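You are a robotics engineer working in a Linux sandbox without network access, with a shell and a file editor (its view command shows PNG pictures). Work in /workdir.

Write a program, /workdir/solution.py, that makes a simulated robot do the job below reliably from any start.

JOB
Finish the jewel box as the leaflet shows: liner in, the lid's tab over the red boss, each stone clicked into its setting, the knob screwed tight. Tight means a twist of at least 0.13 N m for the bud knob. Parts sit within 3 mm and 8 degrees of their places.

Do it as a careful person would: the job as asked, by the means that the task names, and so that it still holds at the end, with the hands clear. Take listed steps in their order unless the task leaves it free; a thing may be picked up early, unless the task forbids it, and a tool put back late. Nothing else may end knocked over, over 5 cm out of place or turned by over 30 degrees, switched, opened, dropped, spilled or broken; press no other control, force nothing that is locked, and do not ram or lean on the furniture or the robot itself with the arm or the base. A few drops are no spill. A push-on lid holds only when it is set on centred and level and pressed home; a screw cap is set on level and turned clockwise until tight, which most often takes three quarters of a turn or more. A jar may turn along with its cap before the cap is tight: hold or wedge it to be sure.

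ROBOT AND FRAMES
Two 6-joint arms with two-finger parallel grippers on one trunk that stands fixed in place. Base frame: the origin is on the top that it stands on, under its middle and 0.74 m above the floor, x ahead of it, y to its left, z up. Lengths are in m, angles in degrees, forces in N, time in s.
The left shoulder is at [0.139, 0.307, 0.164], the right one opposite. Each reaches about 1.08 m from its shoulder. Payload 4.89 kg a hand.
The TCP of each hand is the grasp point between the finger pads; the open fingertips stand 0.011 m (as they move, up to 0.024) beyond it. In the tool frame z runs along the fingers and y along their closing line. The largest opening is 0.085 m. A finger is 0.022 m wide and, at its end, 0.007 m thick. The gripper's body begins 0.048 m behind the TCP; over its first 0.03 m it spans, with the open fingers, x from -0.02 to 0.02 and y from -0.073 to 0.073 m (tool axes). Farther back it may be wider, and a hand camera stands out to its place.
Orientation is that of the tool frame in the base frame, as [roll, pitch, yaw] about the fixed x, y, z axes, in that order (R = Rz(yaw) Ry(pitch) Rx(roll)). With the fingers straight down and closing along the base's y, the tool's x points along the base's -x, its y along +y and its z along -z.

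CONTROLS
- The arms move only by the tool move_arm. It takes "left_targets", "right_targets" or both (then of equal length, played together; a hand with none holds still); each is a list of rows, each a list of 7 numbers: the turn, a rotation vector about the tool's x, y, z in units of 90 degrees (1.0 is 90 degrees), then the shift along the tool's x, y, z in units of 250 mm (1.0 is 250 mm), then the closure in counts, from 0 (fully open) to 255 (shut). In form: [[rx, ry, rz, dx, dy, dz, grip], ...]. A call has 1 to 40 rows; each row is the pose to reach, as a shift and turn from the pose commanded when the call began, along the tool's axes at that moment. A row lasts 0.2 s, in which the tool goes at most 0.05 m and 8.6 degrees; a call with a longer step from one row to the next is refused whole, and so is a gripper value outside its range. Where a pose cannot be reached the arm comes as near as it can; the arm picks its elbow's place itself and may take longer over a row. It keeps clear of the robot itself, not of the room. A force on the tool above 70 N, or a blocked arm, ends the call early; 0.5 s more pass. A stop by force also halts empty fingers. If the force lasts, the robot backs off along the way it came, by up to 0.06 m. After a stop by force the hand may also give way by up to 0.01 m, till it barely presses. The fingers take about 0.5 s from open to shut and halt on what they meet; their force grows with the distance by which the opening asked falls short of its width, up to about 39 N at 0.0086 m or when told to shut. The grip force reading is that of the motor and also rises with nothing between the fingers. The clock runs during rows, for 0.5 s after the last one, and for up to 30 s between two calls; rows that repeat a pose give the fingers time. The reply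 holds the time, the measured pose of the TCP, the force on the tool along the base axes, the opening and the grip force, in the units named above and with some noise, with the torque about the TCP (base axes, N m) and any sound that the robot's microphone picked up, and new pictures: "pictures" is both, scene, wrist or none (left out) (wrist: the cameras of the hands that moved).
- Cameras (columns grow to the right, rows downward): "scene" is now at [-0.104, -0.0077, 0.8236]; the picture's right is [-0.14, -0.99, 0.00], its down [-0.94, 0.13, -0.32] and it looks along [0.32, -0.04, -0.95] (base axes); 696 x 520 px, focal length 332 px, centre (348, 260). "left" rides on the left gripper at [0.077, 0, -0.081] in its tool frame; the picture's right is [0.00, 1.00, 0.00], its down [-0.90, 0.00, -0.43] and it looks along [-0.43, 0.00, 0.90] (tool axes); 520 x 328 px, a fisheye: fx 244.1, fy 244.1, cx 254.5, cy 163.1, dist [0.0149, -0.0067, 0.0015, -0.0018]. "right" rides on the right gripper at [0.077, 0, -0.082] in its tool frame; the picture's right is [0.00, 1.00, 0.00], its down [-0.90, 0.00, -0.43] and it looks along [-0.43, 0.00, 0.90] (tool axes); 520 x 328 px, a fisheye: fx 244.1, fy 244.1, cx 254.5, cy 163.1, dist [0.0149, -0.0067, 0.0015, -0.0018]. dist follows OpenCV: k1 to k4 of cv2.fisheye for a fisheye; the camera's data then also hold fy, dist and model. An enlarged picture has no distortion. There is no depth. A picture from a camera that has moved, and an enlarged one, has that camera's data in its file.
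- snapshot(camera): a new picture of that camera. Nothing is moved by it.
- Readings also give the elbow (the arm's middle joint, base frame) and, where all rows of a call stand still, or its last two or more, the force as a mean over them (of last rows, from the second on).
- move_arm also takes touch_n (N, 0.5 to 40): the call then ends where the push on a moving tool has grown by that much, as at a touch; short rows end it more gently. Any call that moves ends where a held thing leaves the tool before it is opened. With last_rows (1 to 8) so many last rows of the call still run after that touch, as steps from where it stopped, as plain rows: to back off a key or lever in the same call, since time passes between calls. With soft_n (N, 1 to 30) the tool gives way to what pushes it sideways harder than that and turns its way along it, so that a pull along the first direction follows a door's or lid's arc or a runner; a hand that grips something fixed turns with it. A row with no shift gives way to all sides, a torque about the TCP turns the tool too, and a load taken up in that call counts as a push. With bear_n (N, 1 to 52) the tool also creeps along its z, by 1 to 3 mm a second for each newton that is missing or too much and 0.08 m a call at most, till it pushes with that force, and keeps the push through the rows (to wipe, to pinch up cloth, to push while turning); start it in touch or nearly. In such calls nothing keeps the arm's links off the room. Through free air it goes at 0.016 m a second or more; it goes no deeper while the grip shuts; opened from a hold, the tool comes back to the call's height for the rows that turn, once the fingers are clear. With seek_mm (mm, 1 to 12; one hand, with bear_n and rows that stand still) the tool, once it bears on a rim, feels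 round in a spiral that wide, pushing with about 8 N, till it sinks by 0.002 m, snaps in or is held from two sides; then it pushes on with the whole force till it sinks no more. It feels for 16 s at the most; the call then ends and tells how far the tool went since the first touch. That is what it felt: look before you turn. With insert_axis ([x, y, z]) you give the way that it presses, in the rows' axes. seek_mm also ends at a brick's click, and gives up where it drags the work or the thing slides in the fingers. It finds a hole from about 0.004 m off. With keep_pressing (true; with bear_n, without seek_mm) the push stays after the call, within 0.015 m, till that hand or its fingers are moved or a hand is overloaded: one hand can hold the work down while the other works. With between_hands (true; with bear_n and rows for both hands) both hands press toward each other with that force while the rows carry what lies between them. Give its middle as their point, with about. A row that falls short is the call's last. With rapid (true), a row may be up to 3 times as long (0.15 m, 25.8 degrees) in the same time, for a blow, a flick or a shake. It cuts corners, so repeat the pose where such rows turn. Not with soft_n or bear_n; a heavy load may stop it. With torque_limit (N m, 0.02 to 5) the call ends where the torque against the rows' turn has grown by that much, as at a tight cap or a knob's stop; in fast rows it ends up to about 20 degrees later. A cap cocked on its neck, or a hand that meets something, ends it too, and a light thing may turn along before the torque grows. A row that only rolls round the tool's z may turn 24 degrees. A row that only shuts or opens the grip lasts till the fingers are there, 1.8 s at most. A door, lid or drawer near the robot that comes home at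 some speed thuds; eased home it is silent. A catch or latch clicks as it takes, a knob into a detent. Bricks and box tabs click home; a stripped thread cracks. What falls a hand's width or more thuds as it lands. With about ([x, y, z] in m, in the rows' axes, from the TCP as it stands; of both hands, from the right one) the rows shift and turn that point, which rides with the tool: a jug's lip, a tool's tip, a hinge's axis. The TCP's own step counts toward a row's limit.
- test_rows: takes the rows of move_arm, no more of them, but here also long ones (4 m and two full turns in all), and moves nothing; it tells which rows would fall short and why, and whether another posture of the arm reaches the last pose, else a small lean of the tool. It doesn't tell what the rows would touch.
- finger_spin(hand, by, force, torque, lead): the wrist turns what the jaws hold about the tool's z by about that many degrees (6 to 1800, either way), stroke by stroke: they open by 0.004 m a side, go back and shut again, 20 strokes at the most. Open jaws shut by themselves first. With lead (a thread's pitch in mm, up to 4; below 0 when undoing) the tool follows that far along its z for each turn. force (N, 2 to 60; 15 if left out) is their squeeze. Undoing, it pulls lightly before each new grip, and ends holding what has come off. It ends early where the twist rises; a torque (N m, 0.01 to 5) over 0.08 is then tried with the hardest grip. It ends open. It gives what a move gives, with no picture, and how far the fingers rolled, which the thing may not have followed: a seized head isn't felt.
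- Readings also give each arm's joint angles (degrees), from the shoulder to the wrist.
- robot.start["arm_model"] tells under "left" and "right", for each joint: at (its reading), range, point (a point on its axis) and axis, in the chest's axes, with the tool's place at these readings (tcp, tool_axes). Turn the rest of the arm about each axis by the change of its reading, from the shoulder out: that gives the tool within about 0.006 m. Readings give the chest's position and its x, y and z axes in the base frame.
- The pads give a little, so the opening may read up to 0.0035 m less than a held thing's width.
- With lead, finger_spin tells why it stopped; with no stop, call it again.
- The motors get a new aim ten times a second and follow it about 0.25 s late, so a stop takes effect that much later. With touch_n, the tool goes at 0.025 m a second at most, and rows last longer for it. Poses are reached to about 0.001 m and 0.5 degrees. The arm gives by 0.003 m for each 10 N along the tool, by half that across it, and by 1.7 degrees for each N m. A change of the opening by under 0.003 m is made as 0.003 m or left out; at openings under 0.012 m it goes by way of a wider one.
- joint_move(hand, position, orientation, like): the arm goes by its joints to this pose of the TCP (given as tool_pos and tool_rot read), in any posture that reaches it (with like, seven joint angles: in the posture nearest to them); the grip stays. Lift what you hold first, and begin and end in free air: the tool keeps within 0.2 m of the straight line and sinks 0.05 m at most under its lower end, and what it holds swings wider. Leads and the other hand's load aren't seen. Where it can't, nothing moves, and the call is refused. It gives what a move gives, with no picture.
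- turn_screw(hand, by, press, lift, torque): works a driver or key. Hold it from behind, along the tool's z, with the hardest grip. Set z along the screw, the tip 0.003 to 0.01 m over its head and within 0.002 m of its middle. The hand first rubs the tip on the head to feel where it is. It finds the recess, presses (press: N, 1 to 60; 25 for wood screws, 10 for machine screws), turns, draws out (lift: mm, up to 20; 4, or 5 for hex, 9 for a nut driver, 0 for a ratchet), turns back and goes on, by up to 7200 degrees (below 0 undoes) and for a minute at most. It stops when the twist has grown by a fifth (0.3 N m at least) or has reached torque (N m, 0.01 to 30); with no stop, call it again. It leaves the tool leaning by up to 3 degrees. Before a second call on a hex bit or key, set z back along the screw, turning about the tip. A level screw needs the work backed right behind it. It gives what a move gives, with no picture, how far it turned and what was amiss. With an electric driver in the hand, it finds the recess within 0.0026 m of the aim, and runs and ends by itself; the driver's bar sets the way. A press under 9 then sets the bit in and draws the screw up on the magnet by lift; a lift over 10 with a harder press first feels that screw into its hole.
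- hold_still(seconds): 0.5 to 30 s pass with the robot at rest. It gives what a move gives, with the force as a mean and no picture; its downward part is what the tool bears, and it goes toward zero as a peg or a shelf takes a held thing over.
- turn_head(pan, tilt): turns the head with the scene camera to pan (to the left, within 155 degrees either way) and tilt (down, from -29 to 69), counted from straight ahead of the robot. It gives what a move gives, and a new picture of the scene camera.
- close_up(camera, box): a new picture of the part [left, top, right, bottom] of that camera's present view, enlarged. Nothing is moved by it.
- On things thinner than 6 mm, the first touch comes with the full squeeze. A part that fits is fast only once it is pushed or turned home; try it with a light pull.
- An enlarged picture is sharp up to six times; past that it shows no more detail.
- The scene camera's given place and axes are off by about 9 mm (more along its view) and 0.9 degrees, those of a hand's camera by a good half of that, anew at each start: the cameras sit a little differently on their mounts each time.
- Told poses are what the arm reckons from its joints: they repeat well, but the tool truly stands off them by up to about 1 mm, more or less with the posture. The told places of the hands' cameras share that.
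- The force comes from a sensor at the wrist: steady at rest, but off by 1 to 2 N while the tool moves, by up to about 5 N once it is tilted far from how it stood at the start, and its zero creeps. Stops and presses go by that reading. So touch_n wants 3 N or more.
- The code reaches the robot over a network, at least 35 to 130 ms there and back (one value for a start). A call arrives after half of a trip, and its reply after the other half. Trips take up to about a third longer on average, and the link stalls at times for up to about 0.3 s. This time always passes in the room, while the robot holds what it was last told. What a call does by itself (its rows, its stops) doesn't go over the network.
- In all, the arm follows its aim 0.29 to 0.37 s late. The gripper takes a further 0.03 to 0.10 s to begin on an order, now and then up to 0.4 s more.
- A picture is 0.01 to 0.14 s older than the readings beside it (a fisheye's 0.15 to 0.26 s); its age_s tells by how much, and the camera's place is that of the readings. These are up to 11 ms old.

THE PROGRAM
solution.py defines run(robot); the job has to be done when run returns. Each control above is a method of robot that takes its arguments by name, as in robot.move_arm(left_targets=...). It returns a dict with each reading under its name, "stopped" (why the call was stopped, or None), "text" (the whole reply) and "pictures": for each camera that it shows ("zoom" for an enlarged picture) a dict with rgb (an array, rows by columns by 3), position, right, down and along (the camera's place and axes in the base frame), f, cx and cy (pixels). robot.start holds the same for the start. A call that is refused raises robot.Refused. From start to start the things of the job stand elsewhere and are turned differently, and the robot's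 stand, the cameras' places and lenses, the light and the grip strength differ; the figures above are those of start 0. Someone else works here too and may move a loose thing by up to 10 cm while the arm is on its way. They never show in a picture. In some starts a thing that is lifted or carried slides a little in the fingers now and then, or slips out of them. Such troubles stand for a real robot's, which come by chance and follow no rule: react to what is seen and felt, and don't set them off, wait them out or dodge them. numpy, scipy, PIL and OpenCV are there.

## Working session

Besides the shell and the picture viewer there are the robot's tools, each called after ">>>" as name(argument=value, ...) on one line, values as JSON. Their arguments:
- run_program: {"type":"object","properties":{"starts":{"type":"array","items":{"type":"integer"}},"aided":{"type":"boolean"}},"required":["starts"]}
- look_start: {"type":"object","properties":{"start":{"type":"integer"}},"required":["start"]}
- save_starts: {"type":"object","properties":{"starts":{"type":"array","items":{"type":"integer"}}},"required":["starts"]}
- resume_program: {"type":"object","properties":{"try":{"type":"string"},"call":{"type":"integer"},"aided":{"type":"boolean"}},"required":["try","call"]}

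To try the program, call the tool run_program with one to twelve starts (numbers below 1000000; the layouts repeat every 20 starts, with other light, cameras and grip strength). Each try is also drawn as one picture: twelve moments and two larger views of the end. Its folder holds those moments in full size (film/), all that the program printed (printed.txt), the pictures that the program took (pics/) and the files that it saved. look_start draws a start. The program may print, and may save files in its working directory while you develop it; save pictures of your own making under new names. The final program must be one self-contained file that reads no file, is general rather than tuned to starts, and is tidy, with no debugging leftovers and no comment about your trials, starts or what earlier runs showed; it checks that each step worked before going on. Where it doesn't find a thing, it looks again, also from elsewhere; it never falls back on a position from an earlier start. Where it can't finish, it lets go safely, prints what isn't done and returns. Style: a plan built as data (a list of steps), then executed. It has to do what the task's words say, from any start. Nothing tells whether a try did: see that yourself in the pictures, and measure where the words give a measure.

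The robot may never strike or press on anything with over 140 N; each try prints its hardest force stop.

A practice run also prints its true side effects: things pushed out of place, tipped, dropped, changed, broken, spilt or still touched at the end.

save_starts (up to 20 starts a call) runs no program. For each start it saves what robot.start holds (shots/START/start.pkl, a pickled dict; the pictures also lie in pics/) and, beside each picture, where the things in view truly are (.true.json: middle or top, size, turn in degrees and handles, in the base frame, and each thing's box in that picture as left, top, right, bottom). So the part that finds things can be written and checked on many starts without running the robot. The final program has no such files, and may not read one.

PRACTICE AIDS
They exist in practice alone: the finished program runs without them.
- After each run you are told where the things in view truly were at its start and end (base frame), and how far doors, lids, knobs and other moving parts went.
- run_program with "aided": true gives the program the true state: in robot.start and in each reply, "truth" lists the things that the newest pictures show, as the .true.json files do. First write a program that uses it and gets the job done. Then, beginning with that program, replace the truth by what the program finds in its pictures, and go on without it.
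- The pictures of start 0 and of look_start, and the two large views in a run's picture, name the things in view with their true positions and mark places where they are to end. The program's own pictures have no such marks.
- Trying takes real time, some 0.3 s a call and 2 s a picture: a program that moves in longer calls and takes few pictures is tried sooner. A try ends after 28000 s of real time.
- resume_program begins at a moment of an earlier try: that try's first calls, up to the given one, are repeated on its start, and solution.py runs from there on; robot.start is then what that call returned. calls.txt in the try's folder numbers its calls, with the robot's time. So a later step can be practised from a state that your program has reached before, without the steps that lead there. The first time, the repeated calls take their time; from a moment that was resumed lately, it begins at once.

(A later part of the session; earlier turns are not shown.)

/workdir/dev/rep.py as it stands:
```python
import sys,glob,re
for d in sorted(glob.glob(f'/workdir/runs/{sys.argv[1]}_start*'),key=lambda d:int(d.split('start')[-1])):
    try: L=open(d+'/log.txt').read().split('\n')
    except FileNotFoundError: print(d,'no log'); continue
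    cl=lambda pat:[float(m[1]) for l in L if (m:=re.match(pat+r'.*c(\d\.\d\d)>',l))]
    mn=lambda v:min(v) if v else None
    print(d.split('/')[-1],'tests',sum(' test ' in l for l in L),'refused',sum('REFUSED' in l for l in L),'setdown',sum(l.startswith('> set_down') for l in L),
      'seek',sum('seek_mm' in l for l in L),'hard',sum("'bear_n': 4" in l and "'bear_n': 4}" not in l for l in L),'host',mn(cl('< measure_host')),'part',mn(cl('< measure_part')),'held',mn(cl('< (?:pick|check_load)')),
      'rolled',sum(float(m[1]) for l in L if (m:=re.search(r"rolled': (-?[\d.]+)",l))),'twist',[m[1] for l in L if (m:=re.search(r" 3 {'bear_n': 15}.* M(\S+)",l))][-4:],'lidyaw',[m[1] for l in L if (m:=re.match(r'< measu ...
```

```bash
cd /workdir && cat dev/head.py dev/cam.py dev/shapes.py dev/vis.py
```

```text
"""Assembles the jewel box: liner, lid, eight stones, lotus collar and bud knob."""
import itertools
from contextlib import suppress
from dataclasses import dataclass, replace
from functools import cached_property

import cv2
import numpy as np
from scipy.optimize import least_squares
from scipy.spatial.transform import Rotation

UP = np.array([0.0, 0.0, 1.0])
QUARTERS = (0, 90, -90, 180)


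class Trouble(Exception):
    """A step did not go as it should."""


def turn_z(degrees):
    return Rotation.from_euler("z", degrees, degrees=True).as_matrix()


def wrap(degrees, period=360.0):
    return (degrees + period / 2) % period - period / 2


# ---------------------------------------------------------------- cameras

class View:
    """An enlarged picture. `fix` (turn and shift, camera axes) corrects the camera's told place."""

    def __init__(self, camera, picture, fix=np.zeros(6)):
        self.camera, self.picture = camera, picture
        told = np.column_stack([picture[name] for name in ("right", "down", "along")])
        self.eye = np.array(picture["position"]) + told @ fix[3:]
        self.axes = told @ Rotation.from_rotvec(fix[:3]).as_matrix()
        self.focus, self.centre = picture["f"], np.array([picture["cx"], picture["cy"]])
        self.size = np.array(picture["rgb"].shape[1::-1])

    @cached_property
    def rgb(self):
        return cv2.GaussianBlur(self.picture["rgb"].astype(np.float32), (0, 0), 0.8) + 8.0

    @cached_property
    def tint(self):
        """Log of red/green, green/blue and brightness, each counted from the wood's."""
        red, green, blue = np.moveaxis(np.log(self.rgb), -1, 0)
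        tint = np.dstack([red - green, green - blue, green])
        brown = np.hypot(tint[..., 0] - 0.3, tint[..., 1] - 0.35) < 0.25
        return tint - np.median(tint[brown] if brown.any() else tint[0], axis=0)

    @cached_property
    def wood(self):
        plain = (np.hypot(self.tint[..., 0], self.tint[..., 1]) < 0.18).astype(np.uint8)
        return cv2.morphologyEx(plain, cv2.MORPH_CLOSE, np.ones((5, 5))).astype(np.float32)

    def pixel(self, points):
        local = (points - self.eye) @ self.axes
        return self.centre + self.focus * local[..., :2] / np.maximum(local[..., 2:], 1e-3) - 0.5

    def level(self, pixels, z=0.0):
        """Where the rays through these pixels meet the height z."""
        flat = (pixels + 0.5 - self.centre) / self.focus
        rays = flat @ self.axes[:, :2].T + self.axes[:, 2]
        return self.eye + rays * (z - self.eye[2]) / rays[..., 2:]

    def shows(self, pixels, border=2):
        return np.all((pixels >= border) & (pixels < self.size - border), axis=-1)


def sample(image, pixels):
    pixels = np.float32(pixels)
    return cv2.remap(image, pixels[..., 0], pixels[..., 1], cv2.INTER_LINEAR)


def summit(before, top, after):
    """Offset of a parabola's top from the middle one of three values."""
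    return 0.5 * (before - after) / np.minimum(before - 2 * top + after, -1e-9)


def table_marks(view, grid):
    """The specks and scratches of the table as seen from above, and where they are in view."""
    pixels = view.pixel(grid)
    seen = np.float32(sample(view.wood, pixels) > 0.99)
    shade = sample(view.tint[..., 2], pixels) * seen
    fine, broad = (cv2.GaussianBlur(shade, (0, 0), s) / (cv2.GaussianBlur(seen, (0, 0), s) + 1e-6) for s in (1.1, 4))
    seen = cv2.erode(seen, np.ones((7, 7)))
    return (fine - broad) * seen, seen


def match_marks(views, middle, reach, half, step=0.0007):
    """Rows of (view, other view, pixel, other pixel) for marks that two views share."""
    ticks = np.arange(-0.2, 0.2, step)
    grid = np.dstack([*np.meshgrid(middle[0] + ticks, middle[1] + ticks), np.zeros((len(ticks),) * 2)])
    maps = [table_marks(view, grid) for view in views]
    edge, matches = half + reach, []
    for i, j in itertools.combinations(range(len(views)), 2):
        (one, seen), (other, seen_too) = maps[i], maps[j]
        shared = cv2.blur(seen * seen_too, (2 * half + 1,) * 2) > 0.85
        shared = np.pad(shared[edge:-edge, edge:-edge], edge).astype(np.uint8)
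        marks = cv2.goodFeaturesToTrack(one, 50, 0.02, 14, mask=shared, blockSize=9)
        for u, v in [] if marks is None else marks[:, 0].astype(int):
            likeness = cv2.matchTemplate(other[v - edge:v + edge + 1, u - edge:u + edge + 1],
                                         one[v - half:v + half + 1, u - half:u + half + 1], cv2.TM_CCOEFF_NORMED)
            _, best, _, (du, dv) = cv2.minMaxLoc(likeness)
            if best > 0.6 and 0 < du < 2 * reach and 0 < dv < 2 * reach:
                shift = np.array([du + summit(*likeness[dv, du - 1:du + 2]) - reach,
                                  dv + summit(*likeness[dv - 1:dv + 2, du]) - reach, 0]) * step
                matches.append([i, j, *views[i].pixel(grid[v, u]), *views[j].pixel(grid[v, u] + shift)])
    return np.array(matches).reshape(-1, 6)


def calibrate(views, middle):
    """The fix for each camera that makes the table look the same in all these views."""
    cameras = sorted({view.camera for view in views})
    spread = np.tile([0.012, 0.012, 0.012, 0.005, 0.005, 0.012], len(cameras))

    def fixed(values):
        fixes = dict(zip(cameras, values.reshape(-1, 6)))
        return [View(view.camera, view.picture, fixes[view.camera]) for view in views]

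    def gaps(values, matches):
        spots = np.array([view.level(matches[:, 2:].reshape(-1, 2, 2)) for view in fixed(values)])
        first, second, row = matches[:, 0].astype(int), matches[:, 1].astype(int), np.arange(len(matches))
        return (spots[first, row, 0] - spots[second, row, 1])[:, :2]

    values = 0 * spread
    for reach, half in ((56, 26), (6, 14)):
        matches = match_marks(fixed(values), middle, reach, half)
        for scale in (0.004, 0.001, 0.0003) if len(matches) else ():
            values = least_squares(lambda x: np.r_[gaps(x, matches).ravel(), 0.0003 * x / spread], values,
                                   loss="cauchy", f_scale=scale, x_scale=spread).x
    agreeing = matches[np.linalg.norm(gaps(values, matches), axis=1) < 0.0006]
    if min(np.sum(agreeing[:, :2] == i) for i, view in enumerate(views) if view.camera != "scene") < 12:
        raise Trouble("the camera could not be calibrated on the table")
    return dict(zip(cameras, values.reshape(-1, 6)))


# ---------------------------------------------------------------- the things

def solid(profile, corner=None):
    """Points on a convex body given by (half width, height) rings: round, or square with that corner radius."""
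    angles = np.radians(np.arange(0, 360, 7.5) + 3.75)
    ring = np.column_stack([np.cos(angles), np.sin(angles)])
    if corner is None:
        return np.vstack([np.c_[ring * half, np.full(len(ring), z)] for half, z in profile])
    return np.vstack([np.c_[np.sign(ring) * (half - corner) + ring * corner, np.full(len(ring), z)]
                      for half, z in profile])


@dataclass(frozen=True, eq=False)
class Kind:
    """Measures count from the middle of the underside; x runs toward the boss or tab, or along the ridge."""
    name: str
    colour: str
    body: np.ndarray    # points of the convex body that gives its outline
    blocks: tuple       # the room that it takes up, as blocks of (x, half width, corner radius, top)
    repeats: float      # the turn after which it looks the same; 0 for a round thing
    grip: float = 0.0   # its width between the pads
    tips: float = 0.0   # the height of the fingertips when it is gripped

    @property
    def half(self):
        return self.body[:, 0].max()

    @property
    def large(self):
        return self.half > 0.03


DOME = solid([(0.0089, 0.0005), (0.0089, 0.0106), (0.008, 0.0123), (0.0062, 0.0135), (0.001, 0.015)])
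CUSHION = solid([(0.008, 0), (0.00885, 0.001), (0.00885, 0.0126), (0.0077, 0.0138)], 0.002)
BUD = solid([(0.011, 0), (0.0129, 0.0025), (0.0129, 0.0125), (0.0102, 0.0178), (0.0025, 0.028)])

BOX = Kind("box", "gold", solid([(0.0636, 0), (0.0636, 0.0396)], 0.002), ((0, 0.065, 0, 0.04),), 360)
LINER = Kind("liner", "red", solid([(0.0589, 0.003), (0.0589, 0.0052)], 0.001),
             ((0, 0.06, 0, 0.026),), 180, 0.016, 0.01)
LID = Kind("lid", "gold", solid([(0.0659, 0.0056), (0.0659, 0.0085)], 0.0005),
           ((0, 0.066, 0, 0.011), (0.066, 0.016, 0, 0.009), (0, 0.012, 0.012, 0.04)), 360, 0.024, 0.014)
TURQUOISE = Kind("turquoise stone", "turquoise", CUSHION, ((0, 0.009, 0, 0.015),), 90, 0.018, 0.005)
CORAL = Kind("coral stone", "red", DOME, ((0, 0.009, 0.009, 0.015),), 0, 0.018, 0.005)
LAPIS = Kind("lapis stone", "blue", DOME, ((0, 0.009, 0.009, 0.015),), 0, 0.018, 0.005)
COLLAR = Kind("lotus collar", "copper", solid([(0.0167, 0), (0.0171, 0.0065), (0.008, 0.008)]),
              ((0, 0.017, 0.017, 0.008),), 0, 0.034, 0.0015)
KNOB = Kind("bud knob", "gold", BUD, ((0, 0.013, 0.013, 0.028),), 0, 0.026, 0.0035)


@dataclass(eq=False)
class Thing:
    """A thing of some kind, or a bare frame, and where it is."""
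    kind: Kind
    at: np.ndarray
    axes: np.ndarray
    clarity: float = 0.0    # the share of its outline that a picture showed

    @property
    def yaw(self):
        return np.degrees(np.arctan2(self.axes[1, 0], self.axes[0, 0]))

    def point(self, local):
        return self.at + np.asarray(local) @ self.axes.T

    def local(self, points):
        return (points - self.at) @ self.axes

    def turned(self, degrees):
        return replace(self, axes=self.axes @ turn_z(degrees))

    def seen_from(self, frame):
        return replace(self, at=frame.local(self.at), axes=frame.axes.T @ self.axes)

    def carried_by(self, frame):
        return replace(self, at=frame.point(self.at), axes=frame.axes @ self.axes)

    def gap(self, points):
        """How far these points are from it, or from the space under it."""
        local, gaps = self.local(points), []
        for x, half, corner, top in self.kind.blocks:
            beyond = np.maximum(np.abs(local[..., :2] - [x, 0]) - half + corner, 0)
            aside = np.maximum(np.linalg.norm(beyond, axis=-1) - corner, 0)
            gaps.append(np.hypot(aside, np.maximum(local[..., 2] - top, 0)))
        return np.min(gaps, axis=0)


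# ---------------------------------------------------------------- finding things

# How red/green and green/blue change from the surroundings to each colour. Copper's depends on the light.
TOWARD = {"turquoise": (-1.0, 0.0), "blue": (0.0, -1.0), "red": (0.9, -0.4), "gold": (0.0, 1.0)}
ON_TABLE = np.array([0.01, 0.01, 1e-5, 1e-5, 1e-5, 0.3])


def outline(view, thing, count=120):
    """Points of the thing (in its own frame) along its outline in the picture, with the outward normals."""
    body = thing.kind.body
    pixels = view.pixel(thing.point(body))
    start = cv2.convexHull(np.float32(pixels), returnPoints=False)[:, 0]
    end = np.roll(start, -1)
    sides = pixels[end] - pixels[start]
    lengths = np.linalg.norm(sides, axis=1)
    along = np.interp(np.linspace(0, lengths.sum(), count, endpoint=False), np.r_[0, lengths.cumsum()], range(len(start) + 1))
    side, share = along.astype(int), (along % 1)[:, None]
    normals = sides[side][:, ::-1] * [1, -1] / lengths[side, None]
    return body[start[side]] * (1 - share) + body[end[side]] * share, normals


def find_edges(view, colour, pixels, normals, reach):
    """How far along each normal the colour ends, and how clearly. Shadows keep the hue, so they leave no edge."""
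    steps = np.arange(-reach - 1.5, reach + 1.6, 0.5)
    lines = pixels[:, None] + steps[:, None] * normals[:, None]
    rgb = sample(view.rgb, lines)
    inner, outer = rgb[:, :-4], rgb[:, 4:]
    change = inner[..., :2] * outer[..., 1:] - inner[..., 1:] * outer[..., :2]
    level = (inner[..., :2] + outer[..., :2]) * (inner[..., 1:] + outer[..., 1:]) / 4 + 1
    hue = sample(view.tint, lines)[:, :-4, :2]
    toward = TOWARD.get(colour) or hue / np.maximum(np.linalg.norm(hue, axis=2, keepdims=True), 0.12)
    strength = (change / level * toward).sum(axis=2)
    rank = strength[:, 1:-1]
    if colour == "gold":  # a gleam along the edge looks like an edge too: take the outermost
        peak = (rank > 0.07) & (rank >= strength[:, :-2]) & (rank >= strength[:, 2:])
        rank = np.where(peak & (hue[:, 1:-1, 1] > 0.15), 100 + steps[3:-3], rank)
    row, best = np.arange(len(pixels)), rank.argmax(axis=1) + 1
    scale = (toward / level)[row, best]
    around = [(change[row, best + k] * scale).sum(axis=1) for k in (-1, 0, 1)]
    return steps[best + 2] + 0.5 * np.clip(summit(*around), -2, 2), around[1] * view.shows(pixels, 4)


def fit(view, thing, spread=ON_TABLE, reach=0.005):
    """Lays the thing's outline on the picture's edges. `spread` is how freely it may shift and turn."""
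    def moved(change):
        return Thing(thing.kind, thing.at + change[:3], Rotation.from_rotvec(change[3:]).as_matrix() @ thing.axes)

    widest = reach * view.focus / ((thing.at - view.eye) @ view.axes[:, 2])
    change = np.zeros(6)
    for span in np.ceil(np.maximum([widest, widest / 2, widest / 4, 3, 3], 3)):
        points, normals = outline(view, moved(change))
        pixels = view.pixel(moved(change).point(points))
        offset, strength = find_edges(view, thing.kind.colour, pixels, normals, span)
        weight = np.clip(strength / 0.15, 0, 1) ** 2

        def misses(x):
            return ((view.pixel(moved(x).point(points)) - pixels) * normals).sum(axis=1) - offset

        for _ in range(4):
            miss = misses(change)
            slope = np.column_stack([misses(change + 1e-5 * unit) - miss for unit in np.eye(6)]) / 1e-5
            trust = weight / (1 + (miss / (0.2 * span)) ** 2) / 10
            change = change - np.linalg.solve(slope.T * trust @ slope + np.diag(spread ** -2.0),
                                              slope.T @ (trust * miss) + change / spread ** 2)
    return replace(moved(change), clarity=np.mean((strength > 0.05) & (np.abs(misses(change)) < 1.2)))


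def colour_mask(tint, colour):
    red, yellow, light = np.moveaxis(tint, -1, 0)
    glare = (light > 0.3) & (np.hypot(red, yellow) > 0.12) & (red > -0.4)
    return {"turquoise": red < -0.4,
            "blue": yellow < -0.6,
            "red": (red > 0.3) & (yellow < 0.4 * red),
            "gold": (yellow > 0.17) & (yellow > 1.2 * red) & (red > -0.4),
            "copper": (red > 0.12) & (yellow > 0.3 * red) & (yellow < 1.2 * red) | glare}[colour]


def patch(view, thing, xs, ys, zs):
    """The tints on a flat grid of the thing's own points."""
    points = np.stack(np.meshgrid(xs, ys, zs, indexing="ij"), axis=-1).squeeze()
    return sample(view.tint, view.pixel(thing.point(points)))


def shows_tab(view, lid):
    tab, *beside = (np.median(patch(view, lid, np.linspace(0.071, 0.078, 5), y + np.linspace(-0.008, 0.008, 9), 0.0075),
                              axis=(0, 1)) for y in (0, -0.03, 0.03))
    redder, _, brighter = tab - np.max(beside, axis=0)
    return max(redder, 0.3 * brighter) - 0.15


def shows_boss(view, box):
    tints = patch(view, box, 0.067, np.linspace(-0.005, 0.005, 9), np.linspace(0.01, 0.03, 9))
    return colour_mask(tints, "red").mean() - 0.15


def shows_ridge(view, liner):
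    light = patch(view, liner, np.linspace(-0.04, 0.04, 41), np.linspace(-0.04, 0.04, 41), 0.02)[..., 2]
    return np.abs(np.diff(light.mean(axis=0))).sum() - np.abs(np.diff(light.mean(axis=1))).sum()


def facing(view, thing, shows_mark):
    """The square thing, turned so that its x lies on the mark; None if no mark shows."""
    best = max((thing.turned(quarter) for quarter in QUARTERS), key=lambda turned: shows_mark(view, turned))
    return best if shows_mark(view, best) > 0 else None


def guesses(view, kind, z):
    """A rough place for each patch of the kind's colour that has about its size, if it stands at height z."""
    closing = np.ones((7, 7) if kind in (LINER, COLLAR) else (3, 3))
    mask = cv2.morphologyEx(colour_mask(view.tint, kind.colour).astype(np.uint8), cv2.MORPH_CLOSE, closing)
    for blob in cv2.findContours(mask, cv2.RETR_LIST, cv2.CHAIN_APPROX_NONE)[0]:
        hull = cv2.convexHull(blob)[:, 0]
        if len(hull) < 4 or cv2.contourArea(blob, oriented=True) > 0:
            continue
        level = z + kind.body[:, 2].max() * (1 if kind.repeats else 0.5)
        (x, y), _, angle = cv2.minAreaRect(np.float32(view.level(hull, level)[:, :2] * 1000))
        thing = Thing(kind, np.array([x / 1000, y / 1000, z]), turn_z(angle))
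        drawn = cv2.convexHull(np.float32(view.pixel(thing.point(kind.body))))
        if 0.65 < cv2.contourArea(hull) / cv2.contourArea(drawn) < 1.5:
            yield thing


def on_wood(view, thing):
    angles = np.radians(np.arange(0, 360, 5))
    ring = np.column_stack([np.cos(angles), np.sin(angles), 0 * angles]) * (1.45 * thing.kind.half + 0.008)
    return sample(view.wood, view.pixel(thing.point(ring))[None]).mean() > 0.3


def spot(view, kind, z=0.0):
    """All things of this kind that the picture shows standing at height z."""
    for guess in guesses(view, kind, z):
        thing = max((fit(view, guess.turned(turn), reach=0.003 + 0.08 * kind.half)
                     for turn in ((0, 30, 60) if kind is TURQUOISE else (0,))), key=lambda fitted: fitted.clarity)
        if thing.clarity < (0.25 if kind.large else 0.45) or z == 0 and not on_wood(view, thing):
            continue
        if kind in (LID, LINER):
            thing = facing(view, thing, shows_tab if kind is LID else shows_ridge)
        if thing:
            yield thing
```

```bash
cd /workdir && cat dev/geo.py; python3 dev/rep.py 025; cut -c1-220 runs/025_start12/log.txt | sed -n 40,175p
```

```text
# ---------------------------------------------------------------- the arms' geometry
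# A pose is (x, y, z, yaw, lean): the TCP, the heading of the hand camera and the tilt about the closing line.

MIRROR = {"right": np.array([1.0, 1.0, 1.0]), "left": np.array([1.0, -1.0, 1.0])}
SHOULDER = np.array([0.06, -0.42, 0.164])   # of the right arm; the left arm is its mirror image
JOINT_RANGE = np.array([[-168, -93, 4, -64, -168, -171], [168, 110, 149, 271, 168, 171]])
# The camera mast, its plinth, and the arms' columns and feet, as (one end, other end, radius to keep clear).
POSTS = [((0, 0, 0.12), (-0.16, 0, 0.8), 0.018), ((0, 0, 0), (0, 0, 0.03), 0.055), ((0, 0, 0), (0, 0, 0.08), 0.04),
         *[((0.06, y, 0), (0.06, y, 0.18), 0.093) for y in (0.42, -0.42)],
         *[((0.06, y, 0.035), (0.06, y, 0.06), 0.107) for y in (0.42, -0.42)]]


def tool_axes(poses):
    poses = np.asarray(poses)
    return Rotation.from_euler("xyz", poses[..., [4, 4, 3]] * [0, 1, 1] + [180, 0, 0], degrees=True).as_matrix()


def raised(poses, by):
    """The poses higher up; a leaning hand also draws back, away from what made it lean."""
    yaw, lean = np.radians(poses[..., 3]), poses[..., 4]
    back = 0.7 * np.clip(by, 0, 0.04) * np.sign(lean) * (np.abs(lean) > 5)
    return poses + np.stack([back * np.cos(yaw), back * np.sin(yaw), by + 0 * yaw, 0 * yaw, 0 * yaw], axis=-1)


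def tip_reach(opening):
    """How far the fingertips stand beyond the TCP."""
    return np.interp(opening, [0.018, 0.034, 0.044, 0.085], [0.0243, 0.0232, 0.022, 0.011])


def solve_arm(hand, poses):
    """The joint angles for these poses (NaN out of reach), and points along the forearm and wrist."""
    def dot(one, other):
        return np.sum(one * other, axis=1, keepdims=True)

    x, _, z = np.moveaxis(tool_axes(poses), -1, 0) * MIRROR[hand]
    centre = poses[:, :3] * MIRROR[hand] - 0.242 * z - SHOULDER
    with np.errstate(invalid="ignore"):
        swing = np.arctan2(centre[:, 1:2], centre[:, :1]) - np.arcsin(0.134 / np.hypot(centre[:, :1], centre[:, 1:2]))
        out = np.hstack([np.cos(swing), np.sin(swing), 0 * swing])
        side = np.cross(UP, out)
        nod = np.arccos(dot(z, side))
        link = np.cross(z, side) / np.sin(nod)
        wrist = centre - 0.1 * link - 0.134 * side
        bend = np.arccos((dot(wrist, wrist) - 0.425 ** 2 - 0.392 ** 2) / (2 * 0.425 * 0.392))
    lift = np.arctan2(dot(wrist, out), wrist[:, 2:]) - np.arctan2(0.392 * np.sin(bend), 0.425 + 0.392 * np.cos(bend))
    pitch = (lift + bend - np.arctan2(-link[:, 2:], dot(link, out)) + 1.3) % (2 * np.pi) - 1.3
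    roll = np.arctan2(-dot(x, np.cross(z, link)), -dot(x, link))
    elbow = 0.425 * (np.sin(lift) * out + np.cos(lift) * UP)
    links = np.vstack([np.linspace(elbow, wrist, 12), np.linspace(wrist, wrist + 0.134 * side, 4),
                       np.linspace(centre - 0.12 * link, centre, 5)])
    return np.degrees(np.hstack([swing, lift, bend, pitch, nod, roll])), (links.swapaxes(0, 1) + SHOULDER) * MIRROR[hand]


def unwound(hand, poses):
    """The poses with their yaw counted the way that the last joint has to turn to get there."""
    poses = np.array(poses)
    joints, _ = solve_arm(hand, poses)
    wound = np.nan_to_num(MIRROR[hand][1] * (180 + joints[:, 0] - joints[:, 5]))
    poses[:, 3] = wound + wrap(poses[:, 3] - wound)
    return poses


def folded(hand, swing):
    """The pose of the arm drawn in, with its first joint at this angle."""
    place = SHOULDER + turn_z(swing) @ [0.345, 0.134, 0.334]
    return np.r_[place * MIRROR[hand], (180 + swing) * MIRROR[hand][1], 0]


def hand_balls(opening, load=None):
    """Balls (x, y, z, radius) in the tool frame that cover the hand and what it holds."""
    half, tip = opening / 2, tip_reach(opening)
    finger = [(x, half + 0.0035, tip - 0.0035, 0.0045) for x in (-0.007, 0, 0.007)]
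    finger += [(x, half + 0.007, tip - back, 0.008) for x in (-0.004, 0.004) for back in (0.014, 0.028)]
    finger += [(0, half + 0.012, tip - 0.044, 0.015), (0, 0.03 + 0.4 * half, -0.045, 0.019),
               (0, 0.04 + 0.25 * half, -0.065, 0.022)]
    body = [(0, 0, z, 0.04) for z in np.linspace(-0.09, -0.26, 6)] + [(0.05, 0, -0.1, 0.025), (0.078, 0, -0.095, 0.025)]
    balls = np.vstack([finger, np.multiply(finger, [1, -1, 1, 1]), body])
    if load:
        underside = [(x + half * u, half * v, 0) for x, half, _, _ in load.kind.blocks[:2]
                     for u, v in itertools.product(np.linspace(-1, 1, 7 if half > 0.03 else 3), repeat=2)]
        balls = np.vstack([balls, np.c_[load.point(underside), np.zeros(len(underside))]])
    return balls


def room(hand, poses, balls, things):
    """The least clearance of arm and hand at each pose; negative where the arm cannot be."""
    joints, links = solve_arm(hand, poses)
    centres = poses[:, None, :3] + balls[:, :3] @ tool_axes(poses).swapaxes(1, 2)
    gaps = [thing.gap(centres) - balls[:, 3] - 0.001 for thing in things]
    centres, radii = np.hstack([centres, links]), np.r_[balls[:, 3], np.full(links.shape[1], 0.04)]
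    for start, end, radius in POSTS:
        post, offsets = np.subtract(end, start), centres - start
        along = np.clip(offsets @ post / (post @ post), 0, 1)
        gaps.append(np.linalg.norm(offsets - along[..., None] * post, axis=-1) - radii - radius)
    possible = np.all((joints > JOINT_RANGE[0]) & (joints < JOINT_RANGE[1]), axis=1)
    return np.where(possible, np.hstack(gaps).min(axis=1), -1.0)


def trace(corners, stride=0.04):
    """Poses at most a row apart, from the first corner (left out) through all the others."""
    poses = []
    for start, end in zip(corners, corners[1:]):
        steps = max(np.linalg.norm((end - start)[:3]) / stride, np.linalg.norm((end - start)[3:]) / 8)
        poses += list(np.linspace(start, end, int(np.ceil(steps)) + 1)[1:])
    return np.array(poses or corners[-1:])


def routes(start, goal):
    """Corners of ways that lead up, across and down: first the low straight ones, then those with a halt to turn."""
    def at_least(level, pose):
        return raised(pose, max(level - pose[2], 0))

    for level in (0.065, 0.09, 0.115, 0.15):
        yield [start, at_least(level, start), at_least(level, goal), goal]
    halts = np.array(list(itertools.product((0.14, 0.22, 0.32), (-0.25, -0.12, 0, 0.12, 0.25))))
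    for halt in sorted(halts, key=lambda xy: np.linalg.norm(xy - start[:2]) + np.linalg.norm(xy - goal[:2])):
        for level, shares in itertools.product((0.09, 0.14), ((0, 1), (0, 0), (1, 1), (0.5, 0.5))):
            turns = [np.r_[halt, level, start[3:] + share * (goal - start)[3:]] for share in shares]
            yield [start, at_least(level, start), *turns, at_least(level, goal), goal]


025_start12 tests 15 refused 0 setdown 1 seek 0 hard 0 host 0.27 part 0.8 held 0.45 rolled 0 twist [] lidyaw ['-179.9', '-179.8']
025_start14 tests 0 refused 0 setdown 4 seek 0 hard 0 host 0.56 part 0.66 held 0.28 rolled 2151.0 twist ['0.14', '0.19'] lidyaw ['-0.1', '0.3']
025_start16 tests 0 refused 0 setdown 6 seek 0 hard 0 host 0.92 part 0.8 held 0.57 rolled 0 twist [] lidyaw ['90.0', '0.0']
025_start18 tests 0 refused 0 setdown 1 seek 0 hard 0 host 0.63 part 0.72 held 0.42 rolled 2151.0 twist ['0.14', '0.13', '0.14', '0.27'] lidyaw ['0.1', '0.1']
> measure_part <liner [242.0, -221.3, 0.0] y87.5 c0.97>
#37 move_ l t46.1 2  [0.242, -0.2214, 0.1043] [179.8, -0.1, 87.4] F[-0.8, -0.3, -0.3] M0.0 w0.0296   e[-0.0, -0.1, -0.0]
#38 picture
< measure_part <liner [241.6, -220.7, -0.0] y87.4 c0.86> 
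#40 move_ l t47.1 1  [0.242, -0.2214, 0.1043] [179.8, -0.1, 87.4] F[-1.0, -0.2, -0.3] M0.01 w0.0296   e[0.4, -0.7, 0.0]
#41 move_ l t50.8 15 {'touch_n': 4} [0.2414, -0.2211, 0.0341] [179.8, -0.1, 87.4] F[-0.6, -0.1, 0.4] M0.0 w0.0296   e[-0.2, -0.4, -0.2]
#42 move_ l t52.0 2  [0.2414, -0.2211, 0.0342] [179.9, -0.1, 87.4] F[-1.2, 1.4, 2.8] M-0.04 w0.016   e[-0.2, -0.4, -0.1]
#43 move_ l t53.1 2  [0.2414, -0.2211, 0.0342] [179.9, -0.1, 87.4] F[-0.9, -0.1, 0.3] M0.0 w0.016   e[-0.2, -0.4, -0.1]
#44 picture
   truth in hand [ 0.  -0.4 21.2] yaw 87.0 tilt 0
< pick True <liner [0.4, 0.1, 34.2] y-0.0 c0.70>
> put_in liner(0, 0, 0.004)
#46 move_ l t55.5 8  [0.1304, -0.0495, 0.0941] [-180.0, 0.1, 89.9] F[-1.0, -0.3, -0.4] M0.01 w0.016   e[-0.5, 0.6, -0.1]
#47 move_ l t56.6 2  [0.1308, -0.0499, 0.0941] [-180.0, 0.1, 89.9] F[-1.0, -0.6, -0.1] M-0.01 w0.016   e[-0.1, 0.2, -0.1]
#48 picture
   truth in hand [-0.1  0.2 21.1] yaw 90.0 tilt 0
> check_load 
< check_load  <liner [0.4, -0.0, 34.2] y0.0 c0.68>
#50 move_ l t57.6 1  [0.1308, -0.0499, 0.0941] [180.0, 0.1, 89.8] F[-1.0, -0.8, 0.1] M-0.01 w0.016   e[-0.2, 0.2, -0.1]
#51 move_ l t60.9 12 {'touch_n': 3} [0.1308, -0.0504, 0.0382] [180.0, 0.1, 89.9] F[-1.2, -0.5, 0.4] M0.01 w0.016 the force on the tool changed by as much as was asked; the commanded p  e[-0.2, -0.3, 3.0]
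> press_home liner(0, 0, 0.004) 0.038199978308281805
#52 move_ l t62.6 5 {'bear_n': 6} [0.1309, -0.0505, 0.0382] [179.9, 0.2, 89.8] F[-1.0, -0.8, 1.0] M0.0 w0.016   e[0.1, -0.1, 0.0]
#53 move_ l t63.5 1  [0.1308, -0.0505, 0.0382] [179.9, 0.2, 89.9] F[-1.4, -0.5, 1.0] M0.02 w0.016   e[-0.1, 0.0, 0.0]
< press_home True 
#54 move_ l t64.8 2  [0.1308, -0.0506, 0.0382] [179.8, -0.3, 89.9] F[-0.5, -0.9, 0.3] M0.01 w0.028   e[-0.1, -0.1, 0.0]
#55 move_ l t65.8 2  [0.1309, -0.0502, 0.0885] [179.8, -0.2, 89.9] F[-1.0, -0.2, 0.1] M-0.02 w0.028   e[0.0, 0.3, 0.3]
#56 joint l t66.7 0  [0.1309, -0.0503, 0.0883] [179.9, 0.2, 89.9] F[-1.0, -0.1, -0.1] M-0.01 w0.0276  
< put_in  
> measure_host 
#58 move_ l t69.8 12  [0.0984, -0.0497, 0.1244] [180.0, -0.1, -0.2] F[-1.0, -1.4, -0.8] M-0.01 w0.0852   e[0.3, -0.1, -0.6]
#59 move_ l t70.9 2  [0.0983, -0.0496, 0.1244] [-180.0, 0.0, 0.0] F[-1.0, -1.1, -0.7] M-0.01 w0.0852   e[0.2, 0.0, -0.6]
#60 picture
< measure_host  <box [131.0, -49.7, 0.0] y-0.1 c0.93>
< do  
> do lid(0, 0, 0.034)
> pick <lid [48.6, -253.4, 0.0] y-2.9 c0.52>
#62 move_ l t73.2 6  [0.0484, -0.2531, 0.1076] [-179.9, 0.1, -32.9] F[-1.5, -0.9, -0.5] M-0.01 w0.0372   e[-0.2, 0.3, -0.3]
> measure_part <lid [48.6, -253.4, 0.0] y-2.9 c0.52>
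#63 move_ l t74.3 2  [0.0485, -0.2539, 0.1077] [-179.9, 0.1, -32.9] F[-1.1, -0.8, -0.2] M0.0 w0.0372   e[-0.1, -0.5, -0.2]
#64 picture
< measure_part <lid [48.8, -252.0, 0.0] y-2.7 c0.80> 
#66 move_ l t75.4 1  [0.0487, -0.2518, 0.1075] [-179.9, 0.1, -32.9] F[-1.5, -1.1, 0.2] M0.0 w0.0372   e[-0.1, 0.2, -0.4]
#67 move_ l t79.0 15 {'touch_n': 4} [0.0487, -0.2521, 0.0378] [-179.9, 0.1, -32.9] F[-1.0, -0.6, -0.4] M0.01 w0.0372   e[-0.1, -0.1, -0.1]
#68 move_ l t80.3 2  [0.0486, -0.252, 0.0379] [-179.9, 0.1, -32.9] F[-1.5, -0.1, -0.5] M-0.05 w0.024   e[-0.2, 0.0, 0.0]
#69 move_ l t81.4 2  [0.0486, -0.2521, 0.0379] [180.0, 0.1, -32.9] F[-1.6, 0.5, 0.8] M0.02 w0.024   e[-0.2, -0.1, 0.0]
#70 picture
   truth in hand [ 6.2 -4.1 17.9] yaw 87.0 tilt 0
< pick True <lid [-0.3, -0.4, 37.9] y-30.2 c0.60>
> put_in lid(0, 0, 0.034)
#72 move_ l t83.6 7  [0.131, -0.0501, 0.099] [-179.7, 0.2, -30.1] F[-1.4, -1.3, -3.3] M-0.01 w0.024   e[-0.1, 0.2, 0.1]
#73 move_ l t84.7 2  [0.1311, -0.0506, 0.0991] [-179.7, 0.2, -30.1] F[-1.5, -1.1, -3.6] M-0.01 w0.024   e[0.0, -0.3, 0.2]
#74 picture
   truth in hand [ 6.6 -4.4 24.1] yaw 91.0 tilt 0
> check_load 
< check_load  <lid [-0.1, -1.2, 37.9] y-30.6 c0.45>
#76 move_ l t85.7 1  [0.1308, -0.0514, 0.099] [179.8, 0.1, -30.7] F[-1.5, -0.7, -3.9] M0.02 w0.024   e[0.4, -0.4, 0.1]
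#77 move_ l t87.3 6 {'touch_n': 3} [0.1308, -0.0517, 0.0837] [179.8, 0.1, -30.7] F[-1.9, -0.6, -2.8] M-0.01 w0.024 the force on the tool changed by as much as was asked; the commanded p  e[0.4, -0.7, 14.8]
> press_home lid(0, 0, 0.034) 0.07190201072795217
< press_home False 
! put_in: the lid did not go home
PRINT lid: the lid did not go home
> free_hand 
> set_down 
#79 move_ l t89.5 7  [0.1589, -0.2201, 0.0681] [-180.0, 0.2, -30.6] F[-1.7, -1.1, -3.2] M0.0 w0.024   e[-0.7, 0.9, 0.2]
#80 move_ l t91.5 9 {'touch_n': 4} [0.1589, -0.2206, 0.0433] [-180.0, 0.1, -30.6] F[-1.4, -0.8, -2.4] M0.0 w0.024 the force on the tool changed by as much as was asked; the commanded p  e[-0.7, 0.4, 20.4]
#81 move_ l t92.7 2  [0.1589, -0.2206, 0.0433] [-180.0, 0.2, -30.6] F[-1.0, -0.8, 0.6] M0.02 w0.034   e[0.0, 0.0, 0.0]
#82 move_ l t93.8 2  [0.1587, -0.22, 0.0935] [-180.0, 0.1, -30.6] F[-0.8, -0.2, -1.2] M-0.01 w0.034   e[-0.2, 0.6, 0.2]
#83 joint l t94.7 0  [0.1588, -0.2201, 0.0934] [-180.0, 0.2, -30.6] F[-0.6, -0.3, -1.6] M0.0 w0.034  
< set_down  
< free_hand  
> survey 
#84 move_ l t95.8 2  [0.1589, -0.2201, 0.1605] [-180.0, 0.1, -30.6] F[-0.8, -0.9, -0.9] M0.0 w0.034   e[0.0, 0.5, 0.5]
#85 joint l t99.4 0  [0.3763, 0.2279, 0.4974] [-180.0, 0.2, 170.0] F[-0.5, -0.5, -0.5] M0.01 w0.034  
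#86 joint l t101.8 0  [0.3037, 0.6984, 0.4983] [179.9, -0.1, -110.0] F[-0.6, -0.6, -0.4] M0.0 w0.034  
#87 joint l t104.2 0  [-0.1722, 0.7087, 0.498] [-179.8, -0.1, -29.9] F[-1.4, -0.4, -0.1] M-0.01 w0.034  
#88 picture
#89 picture
< survey  <box [151.5, -214.6, 0.0] y0.2 c0.47> <lotus [89.8, 93.0, 0.0] y59.5 c0.62> <bud [68.1, 192.9, 0.0] y79.6 c1.00> <lapis [161.4, 276.8, -0.0] y81.3 c1.00> <lapis [156.1, 157.6, -0.0] y41.1 c1.00> <coral [37.1, 1
> measure_host 
#90 joint l t107.4 0  [0.3043, 0.6981, 0.4983] [179.8, 0.1, -109.9] F[-2.0, -0.4, -0.2] M0.0 w0.034  
#91 joint l t109.8 0  [0.3765, 0.2276, 0.4983] [179.9, -0.1, 170.0] F[-0.3, -0.3, 0.1] M0.0 w0.034  
#93 move_ l t114.5 20  [0.1414, -0.1748, 0.1585] [-179.9, 0.0, 15.6] F[-0.9, -0.4, -0.1] M0.0 w0.0848   e[-0.5, -0.3, -0.4]
#94 move_ l t115.6 2  [0.1181, -0.2149, 0.1245] [-179.7, 0.0, 0.2] F[-1.5, -0.9, 0.1] M0.01 w0.0848   e[-0.4, -0.2, -0.5]
#95 move_ l t116.7 2  [0.1184, -0.2146, 0.1248] [-179.8, 0.0, 0.3] F[-1.4, -0.9, 0.5] M0.0 w0.0848   e[-0.1, 0.1, -0.2]
#96 picture
< measure_host  <box [147.9, -212.1, 0.0] y0.2 c0.27>
> find_boss 
#98 move_ l t117.9 2  [0.1778, -0.212, 0.1246] [-179.8, 0.1, 0.3] F[-2.3, -1.0, -0.3] M0.01 w0.0848   e[-0.1, 0.0, -0.4]
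#99 move_ l t119.0 2  [0.1775, -0.212, 0.1247] [-179.8, 0.0, 0.3] F[-2.1, -1.1, -0.4] M0.0 w0.0848   e[-0.4, 0.0, -0.3]
#100 picture
#102 move_ l t123.8 20  [0.1605, -0.2297, 0.1244] [179.9, 0.0, 159.2] F[-1.5, -0.5, 0.3] M0.0 w0.0848   e[0.2, 0.0, -0.6]
#103 move_ l t127.3 14  [0.1475, -0.2421, 0.1244] [179.9, 0.2, -90.0] F[0.2, -0.3, -0.1] M0.0 w0.0848   e[-0.5, -0.0, -0.6]
#104 move_ l t128.3 2  [0.1476, -0.2421, 0.1246] [179.9, 0.1, -90.1] F[-0.2, -0.2, -0.3] M0.0 w0.0848   e[-0.4, -0.0, -0.4]
#105 picture
#107 move_ l t133.2 20  [0.1483, -0.1898, 0.125] [-179.7, 0.1, 113.3] F[-1.4, -0.3, -0.3] M0.01 w0.0848   e[0.5, 0.1, 0.0]
#108 move_ l t134.4 3  [0.1481, -0.1822, 0.1249] [-179.7, 0.1, 90.2] F[-1.2, -1.6, -0.2] M0.01 w0.0848   e[0.3, -0.1, -0.1]
#109 move_ l t135.5 2  [0.1481, -0.1822, 0.1248] [-179.7, 0.1, 90.3] F[-0.8, -1.6, -0.3] M0.01 w0.0848   e[0.3, -0.1, -0.2]
#110 picture
< find_boss  <box [147.9, -212.1, 0.0] y-179.8 c0.27>
> survey 
#111 move_ l t136.4 1  [0.1478, -0.1824, 0.1602] [-179.7, 0.2, 90.3] F[-1.1, -1.3, -0.6] M0.0 w0.0848   e[-0.0, -0.3, 0.2]
#112 joint l t138.5 0  [0.3757, 0.2282, 0.4985] [-179.7, 0.2, 169.8] F[-0.8, -0.3, 0.7] M-0.01 w0.0848  
#113 joint l t140.9 0  [0.3039, 0.6982, 0.4978] [-179.7, 0.0, -110.0] F[-0.9, -1.0, -0.3] M0.0 w0.0848  
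#114 joint l t143.5 0  [-0.172, 0.7081, 0.4977] [-179.9, -0.2, -29.8] F[-0.9, 0.0, 0.0] M0.0 w0.0848  
#115 picture
#116 picture
< survey  <box [147.9, -212.1, 0.0] y-179.8 c0.27> <lotus [90.2, 92.8, 0.0] y72.1 c0.72> <bud [68.0, 192.8, -0.0] y80.6 c1.00> <lapis [161.4, 276.8, -0.0] y28.3 c1.00> <lapis [156.1, 157.5, -0.0] y39.1 c1.00> <coral [37.
#117 joint l t146.5 0  [0.3044, 0.6985, 0.4979] [179.9, 0.1, -109.9] F[-1.1, -0.1, -0.3] M0.0 w0.0848  
#118 joint l t148.9 0  [0.3761, 0.2277, 0.498] [-180.0, -0.1, 169.8] F[-0.5, -0.4, 0.2] M-0.01 w0.0848  
#120 move_ l t153.7 20  [0.1705, 0.0205, 0.1812] [-179.7, -0.1, 15.4] F[-1.5, 0.3, 0.9] M0.0 w0.0848   e[-0.1, -0.2, -0.4]
#121 move_ l t154.7 2  [0.1501, -0.0006, 0.1501] [180.0, 0.0, 0.1] F[-0.7, -0.9, -0.4] M0.0 w0.0848   e[0.1, -0.6, 0.1]
#122 move_ l t155.8 2  [0.1503, -0.0004, 0.1501] [179.9, 0.1, 0.2] F[-0.5, -0.9, -0.5] M0.0 w0.0848   e[0.3, -0.4, 0.1]
#123 picture
#125 move_ l t157.3 3  [0.2705, 0.0004, 0.1496] [-180.0, 0.3, 0.2] F[-1.7, -0.1, 0.1] M0.0 w0.0848   e[0.5, 0.4, -0.4]
#126 move_ l t158.4 2  [0.27, 0.0003, 0.1498] [180.0, 0.0, 0.2] F[-1.3, -0.1, 0.2] M0.01 w0.0848   e[0.0, 0.3, -0.2]
#127 picture
> pick <lid [122.7, -3.4, -0.0] y0.9 c0.33>
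#129 move_ l t160.1 4  [0.1221, -0.0028, 0.1081] [-180.0, -0.1, 0.7] F[-0.6, -1.5, -0.9] M0.0 w0.0376   e[-0.6, 0.6, 0.2]
> measure_part <lid [122.7, -3.4, -0.0] y0.9 c0.33>
#130 move_ l t161.2 2  [0.1225, -0.0028, 0.1082] [180.0, 0.1, 0.7] F[-0.4, -0.9, -0.8] M0.0 w0.0376   e[-0.2, 0.6, 0.3]
#131 picture
! measure_part: the lid is not where it was
! pick: the lid is not where it was
PRINT lid: the lid is not where it was
> free_hand 
< free_hand  
> survey 
#132 move_ l t162.3 2  [0.1225, -0.0033, 0.1596] [179.9, 0.0, 0.7] F[-1.0, -0.4, -0.9] M0.0 w0.0376   e[-0.2, 0.1, -0.4]
#133 joint l t165.5 0  [0.3762, 0.2283, 0.4977] [179.9, 0.2, 170.2] F[-1.0, -1.1, -0.9] M0.01 w0.0376  
#134 joint l t167.9 0  [0.3035, 0.6989, 0.4978] [-179.7, 0.0, -110.1] F[-0.7, -0.9, -0.7] M0.01 w0.0376  
#135 joint l t170.3 0  [-0.1719, 0.7085, 0.4981] [-179.9, 0.0, -29.9] F[-1.6, -0.6, 0.1] M-0.01 w0.0376  
#136 picture
#137 picture
< survey  <box [147.9, -212.1, 0.0] y-179.8 c0.27> <lotus [90.1, 92.7, 0.0] y76.2 c0.71> <bud [67.9, 192.9, -0.0] y45.9 c1.00> <lapis [161.4, 276.8, -0.0] y81.3 c1.00> <lapis [156.1, 157.6, -0.0] y25.6 c1.00> <coral [37.
> measure_host 
#138 joint l t173.2 0  [0.3042, 0.6982, 0.4985] [180.0, -0.1, -110.0] F[-1.6, -1.0, -0.1] M0.01 w0.0376  
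```

```bash
cd /workdir && ls runs/025_start12 runs/025_start12/pics runs/025_start12/film; cat runs/025_start12/printed.txt | cut -c1-200; cat dev/mont.py
```

```text
runs/025_start12:
calls.txt
film
film.png
log.txt
pics
printed.txt
solution.py
views.pkl

runs/025_start12/film:
00_0s.png
01_26s.png
02_42s.png
03_67s.png
04_91s.png
05_124s.png
06_149s.png
07_192s.png
08_238s.png
09_300s.png
10_354s.png
11_430s.png

runs/025_start12/pics:
000_left.json
000_left.png
000_right.json
000_right.png
000_scene.json
000_scene.png
009_zoom.json
009_zoom.png
010_zoom.json
010_zoom.png
017_zoom.json
017_zoom.png
022_zoom.json
022_zoom.png
027_zoom.json
027_zoom.png
031_zoom.json
031_zoom.png
036_zoom.json
036_zoom.png
041_zoom.json
041_zoom.png
045_zoom.json
045_zoom.png
053_zoom.json
053_zoom.png
057_zoom.json
057_zoom.png
071_zoom.json
071_zoom.png
076_zoom.json
076_zoom.png
083_zoom.json
083_zoom.png
088_zoom.json
088_zoom.png
104_zoom.json
104_zoom.png
105_zoom.json
105_zoom.png
114_zoom.json
114_zoom.png
118_zoom.json
118_zoom.png
124_zoom.json
124_zoom.png
130_zoom.json
130_zoom.png
136_zoom.json
136_zoom.png
137_zoom.json
137_zoom.png
145_zoom.json
145_zoom.png
150_zoom.json
150_zoom.png
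154_zoom.json
154_zoom.png
160_zoom.json
160_zoom.png
161_zoom.json
161_zoom.png
169_zoom.json
169_zoom.png
173_zoom.json
173_zoom.png
177_zoom.json
177_zoom.png
183_zoom.json
183_zoom.png
189_zoom.json
189_zoom.png
194_zoom.json
194_zoom.png
195_zoom.json
195_zoom.png
203_zoom.json
203_zoom.png
208_zoom.json
208_zoom.png
212_zoom.json
212_zoom.png
218_zoom.json
218_zoom.png
219_zoom.json
219_zoom.png
226_zoom.json
226_zoom.png
231_zoom.json
231_zoom.png
235_zoom.json
235_zoom.png
240_zoom.json
240_zoom.png
246_zoom.json
246_zoom.png
251_zoom.json
251_zoom.png
252_zoom.json
252_zoom.png
260_zoom.json
260_zoom.png
264_zoom.json
264_zoom.png
268_zoom.json
268_zoom.png
273_zoom.json
273_zoom.png
277_zoom.json
277_zoom.png
290_zoom.json
290_zoom.png
294_zoom.json
294_zoom.png
304_zoom.json
304_zoom.png
309_zoom.json
309_zoom.png
313_zoom.json
313_zoom.png
317_zoom.json
317_zoom.png
321_zoom.json
321_zoom.png
325_zoom.json
325_zoom.png
329_zoom.json
329_zoom.png
334_zoom.json
334_zoom.png
335_zoom.json
335_zoom.png
342_zoom.json
342_zoom.png
348_zoom.json
348_zoom.png
349_zoom.json
349_zoom.png
357_zoom.json
357_zoom.png
361_zoom.json
361_zoom.png
365_zoom.json
365_zoom.png
370_zoom.json
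370_zoom.png
376_zoom.json
376_zoom.png
381_zoom.json
381_zoom.png
382_zoom.json
382_zoom.png
390_zoom.json
390_zoom.png
394_zoom.json
394_zoom.png
398_zoom.json
398_zoom.png
#77 t87.3 lid: the lid did not go home
#131 t161.2 lid: the lid is not where it was
#183 t228.8 lid: the lid is not where it was
#294 t334.0 lid: no lid is to be seen
#306 t353.5 lid: the box is not where it was
#358 t420.9 lid: the lid is not where it was
#358 t420.9 Stopped: the lid could not be fitted. Not done: lid, turquoise stone, turquoise stone, turquoise stone, turquoise stone, coral stone, coral stone, lapis stone, lapis stone, lotus collar, b
calls 362 time 430.1 cpu 10
import sys
from PIL import Image, ImageDraw
def mont(files,out,cols=2,scale=1.0):
    ims=[Image.open(f).convert('RGB') for f in files]
    ims=[m.resize((int(m.width*scale),int(m.height*scale)),Image.LANCZOS) if scale!=1 else m for m in ims]
    w=max(m.width for m in ims);h=max(m.height for m in ims)
    o=Image.new('RGB',(w*cols,h*((len(ims)+cols-1)//cols)))
    for i,m in enumerate(ims):
        ImageDraw.Draw(m).text((3,3),files[i].split('/')[-1],fill=(255,255,0))
        o.paste(m,(w*(i%cols),h*(i//cols)))
    o.save(out)
if __name__=='__main__':
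    mont(sys.argv[3:],'tmp/m.png',int(sys.argv[1]),float(sys.argv[2]))
```

```bash
cd /workdir && cd runs/025_start12 && python3 ../../dev/mont.py 3 0.6 film/02_42s.png film/03_67s.png film/04_91s.png pics/057_zoom.png pics/071_zoom.png pics/076_zoom.png pics/083_zoom.png pics/088_zoom.png pics/104_zoom.png 2>&1 | tail -1; cd /workdir; python3 dev/mont.py 3 0.6 runs/025_start12/film/0[234]*.png runs/025_start12/pics/{071,076,083,088,104,105}_zoom.png
```

```text
FileNotFoundError: [Errno 2] No such file or directory: 'tmp/m.png'
```

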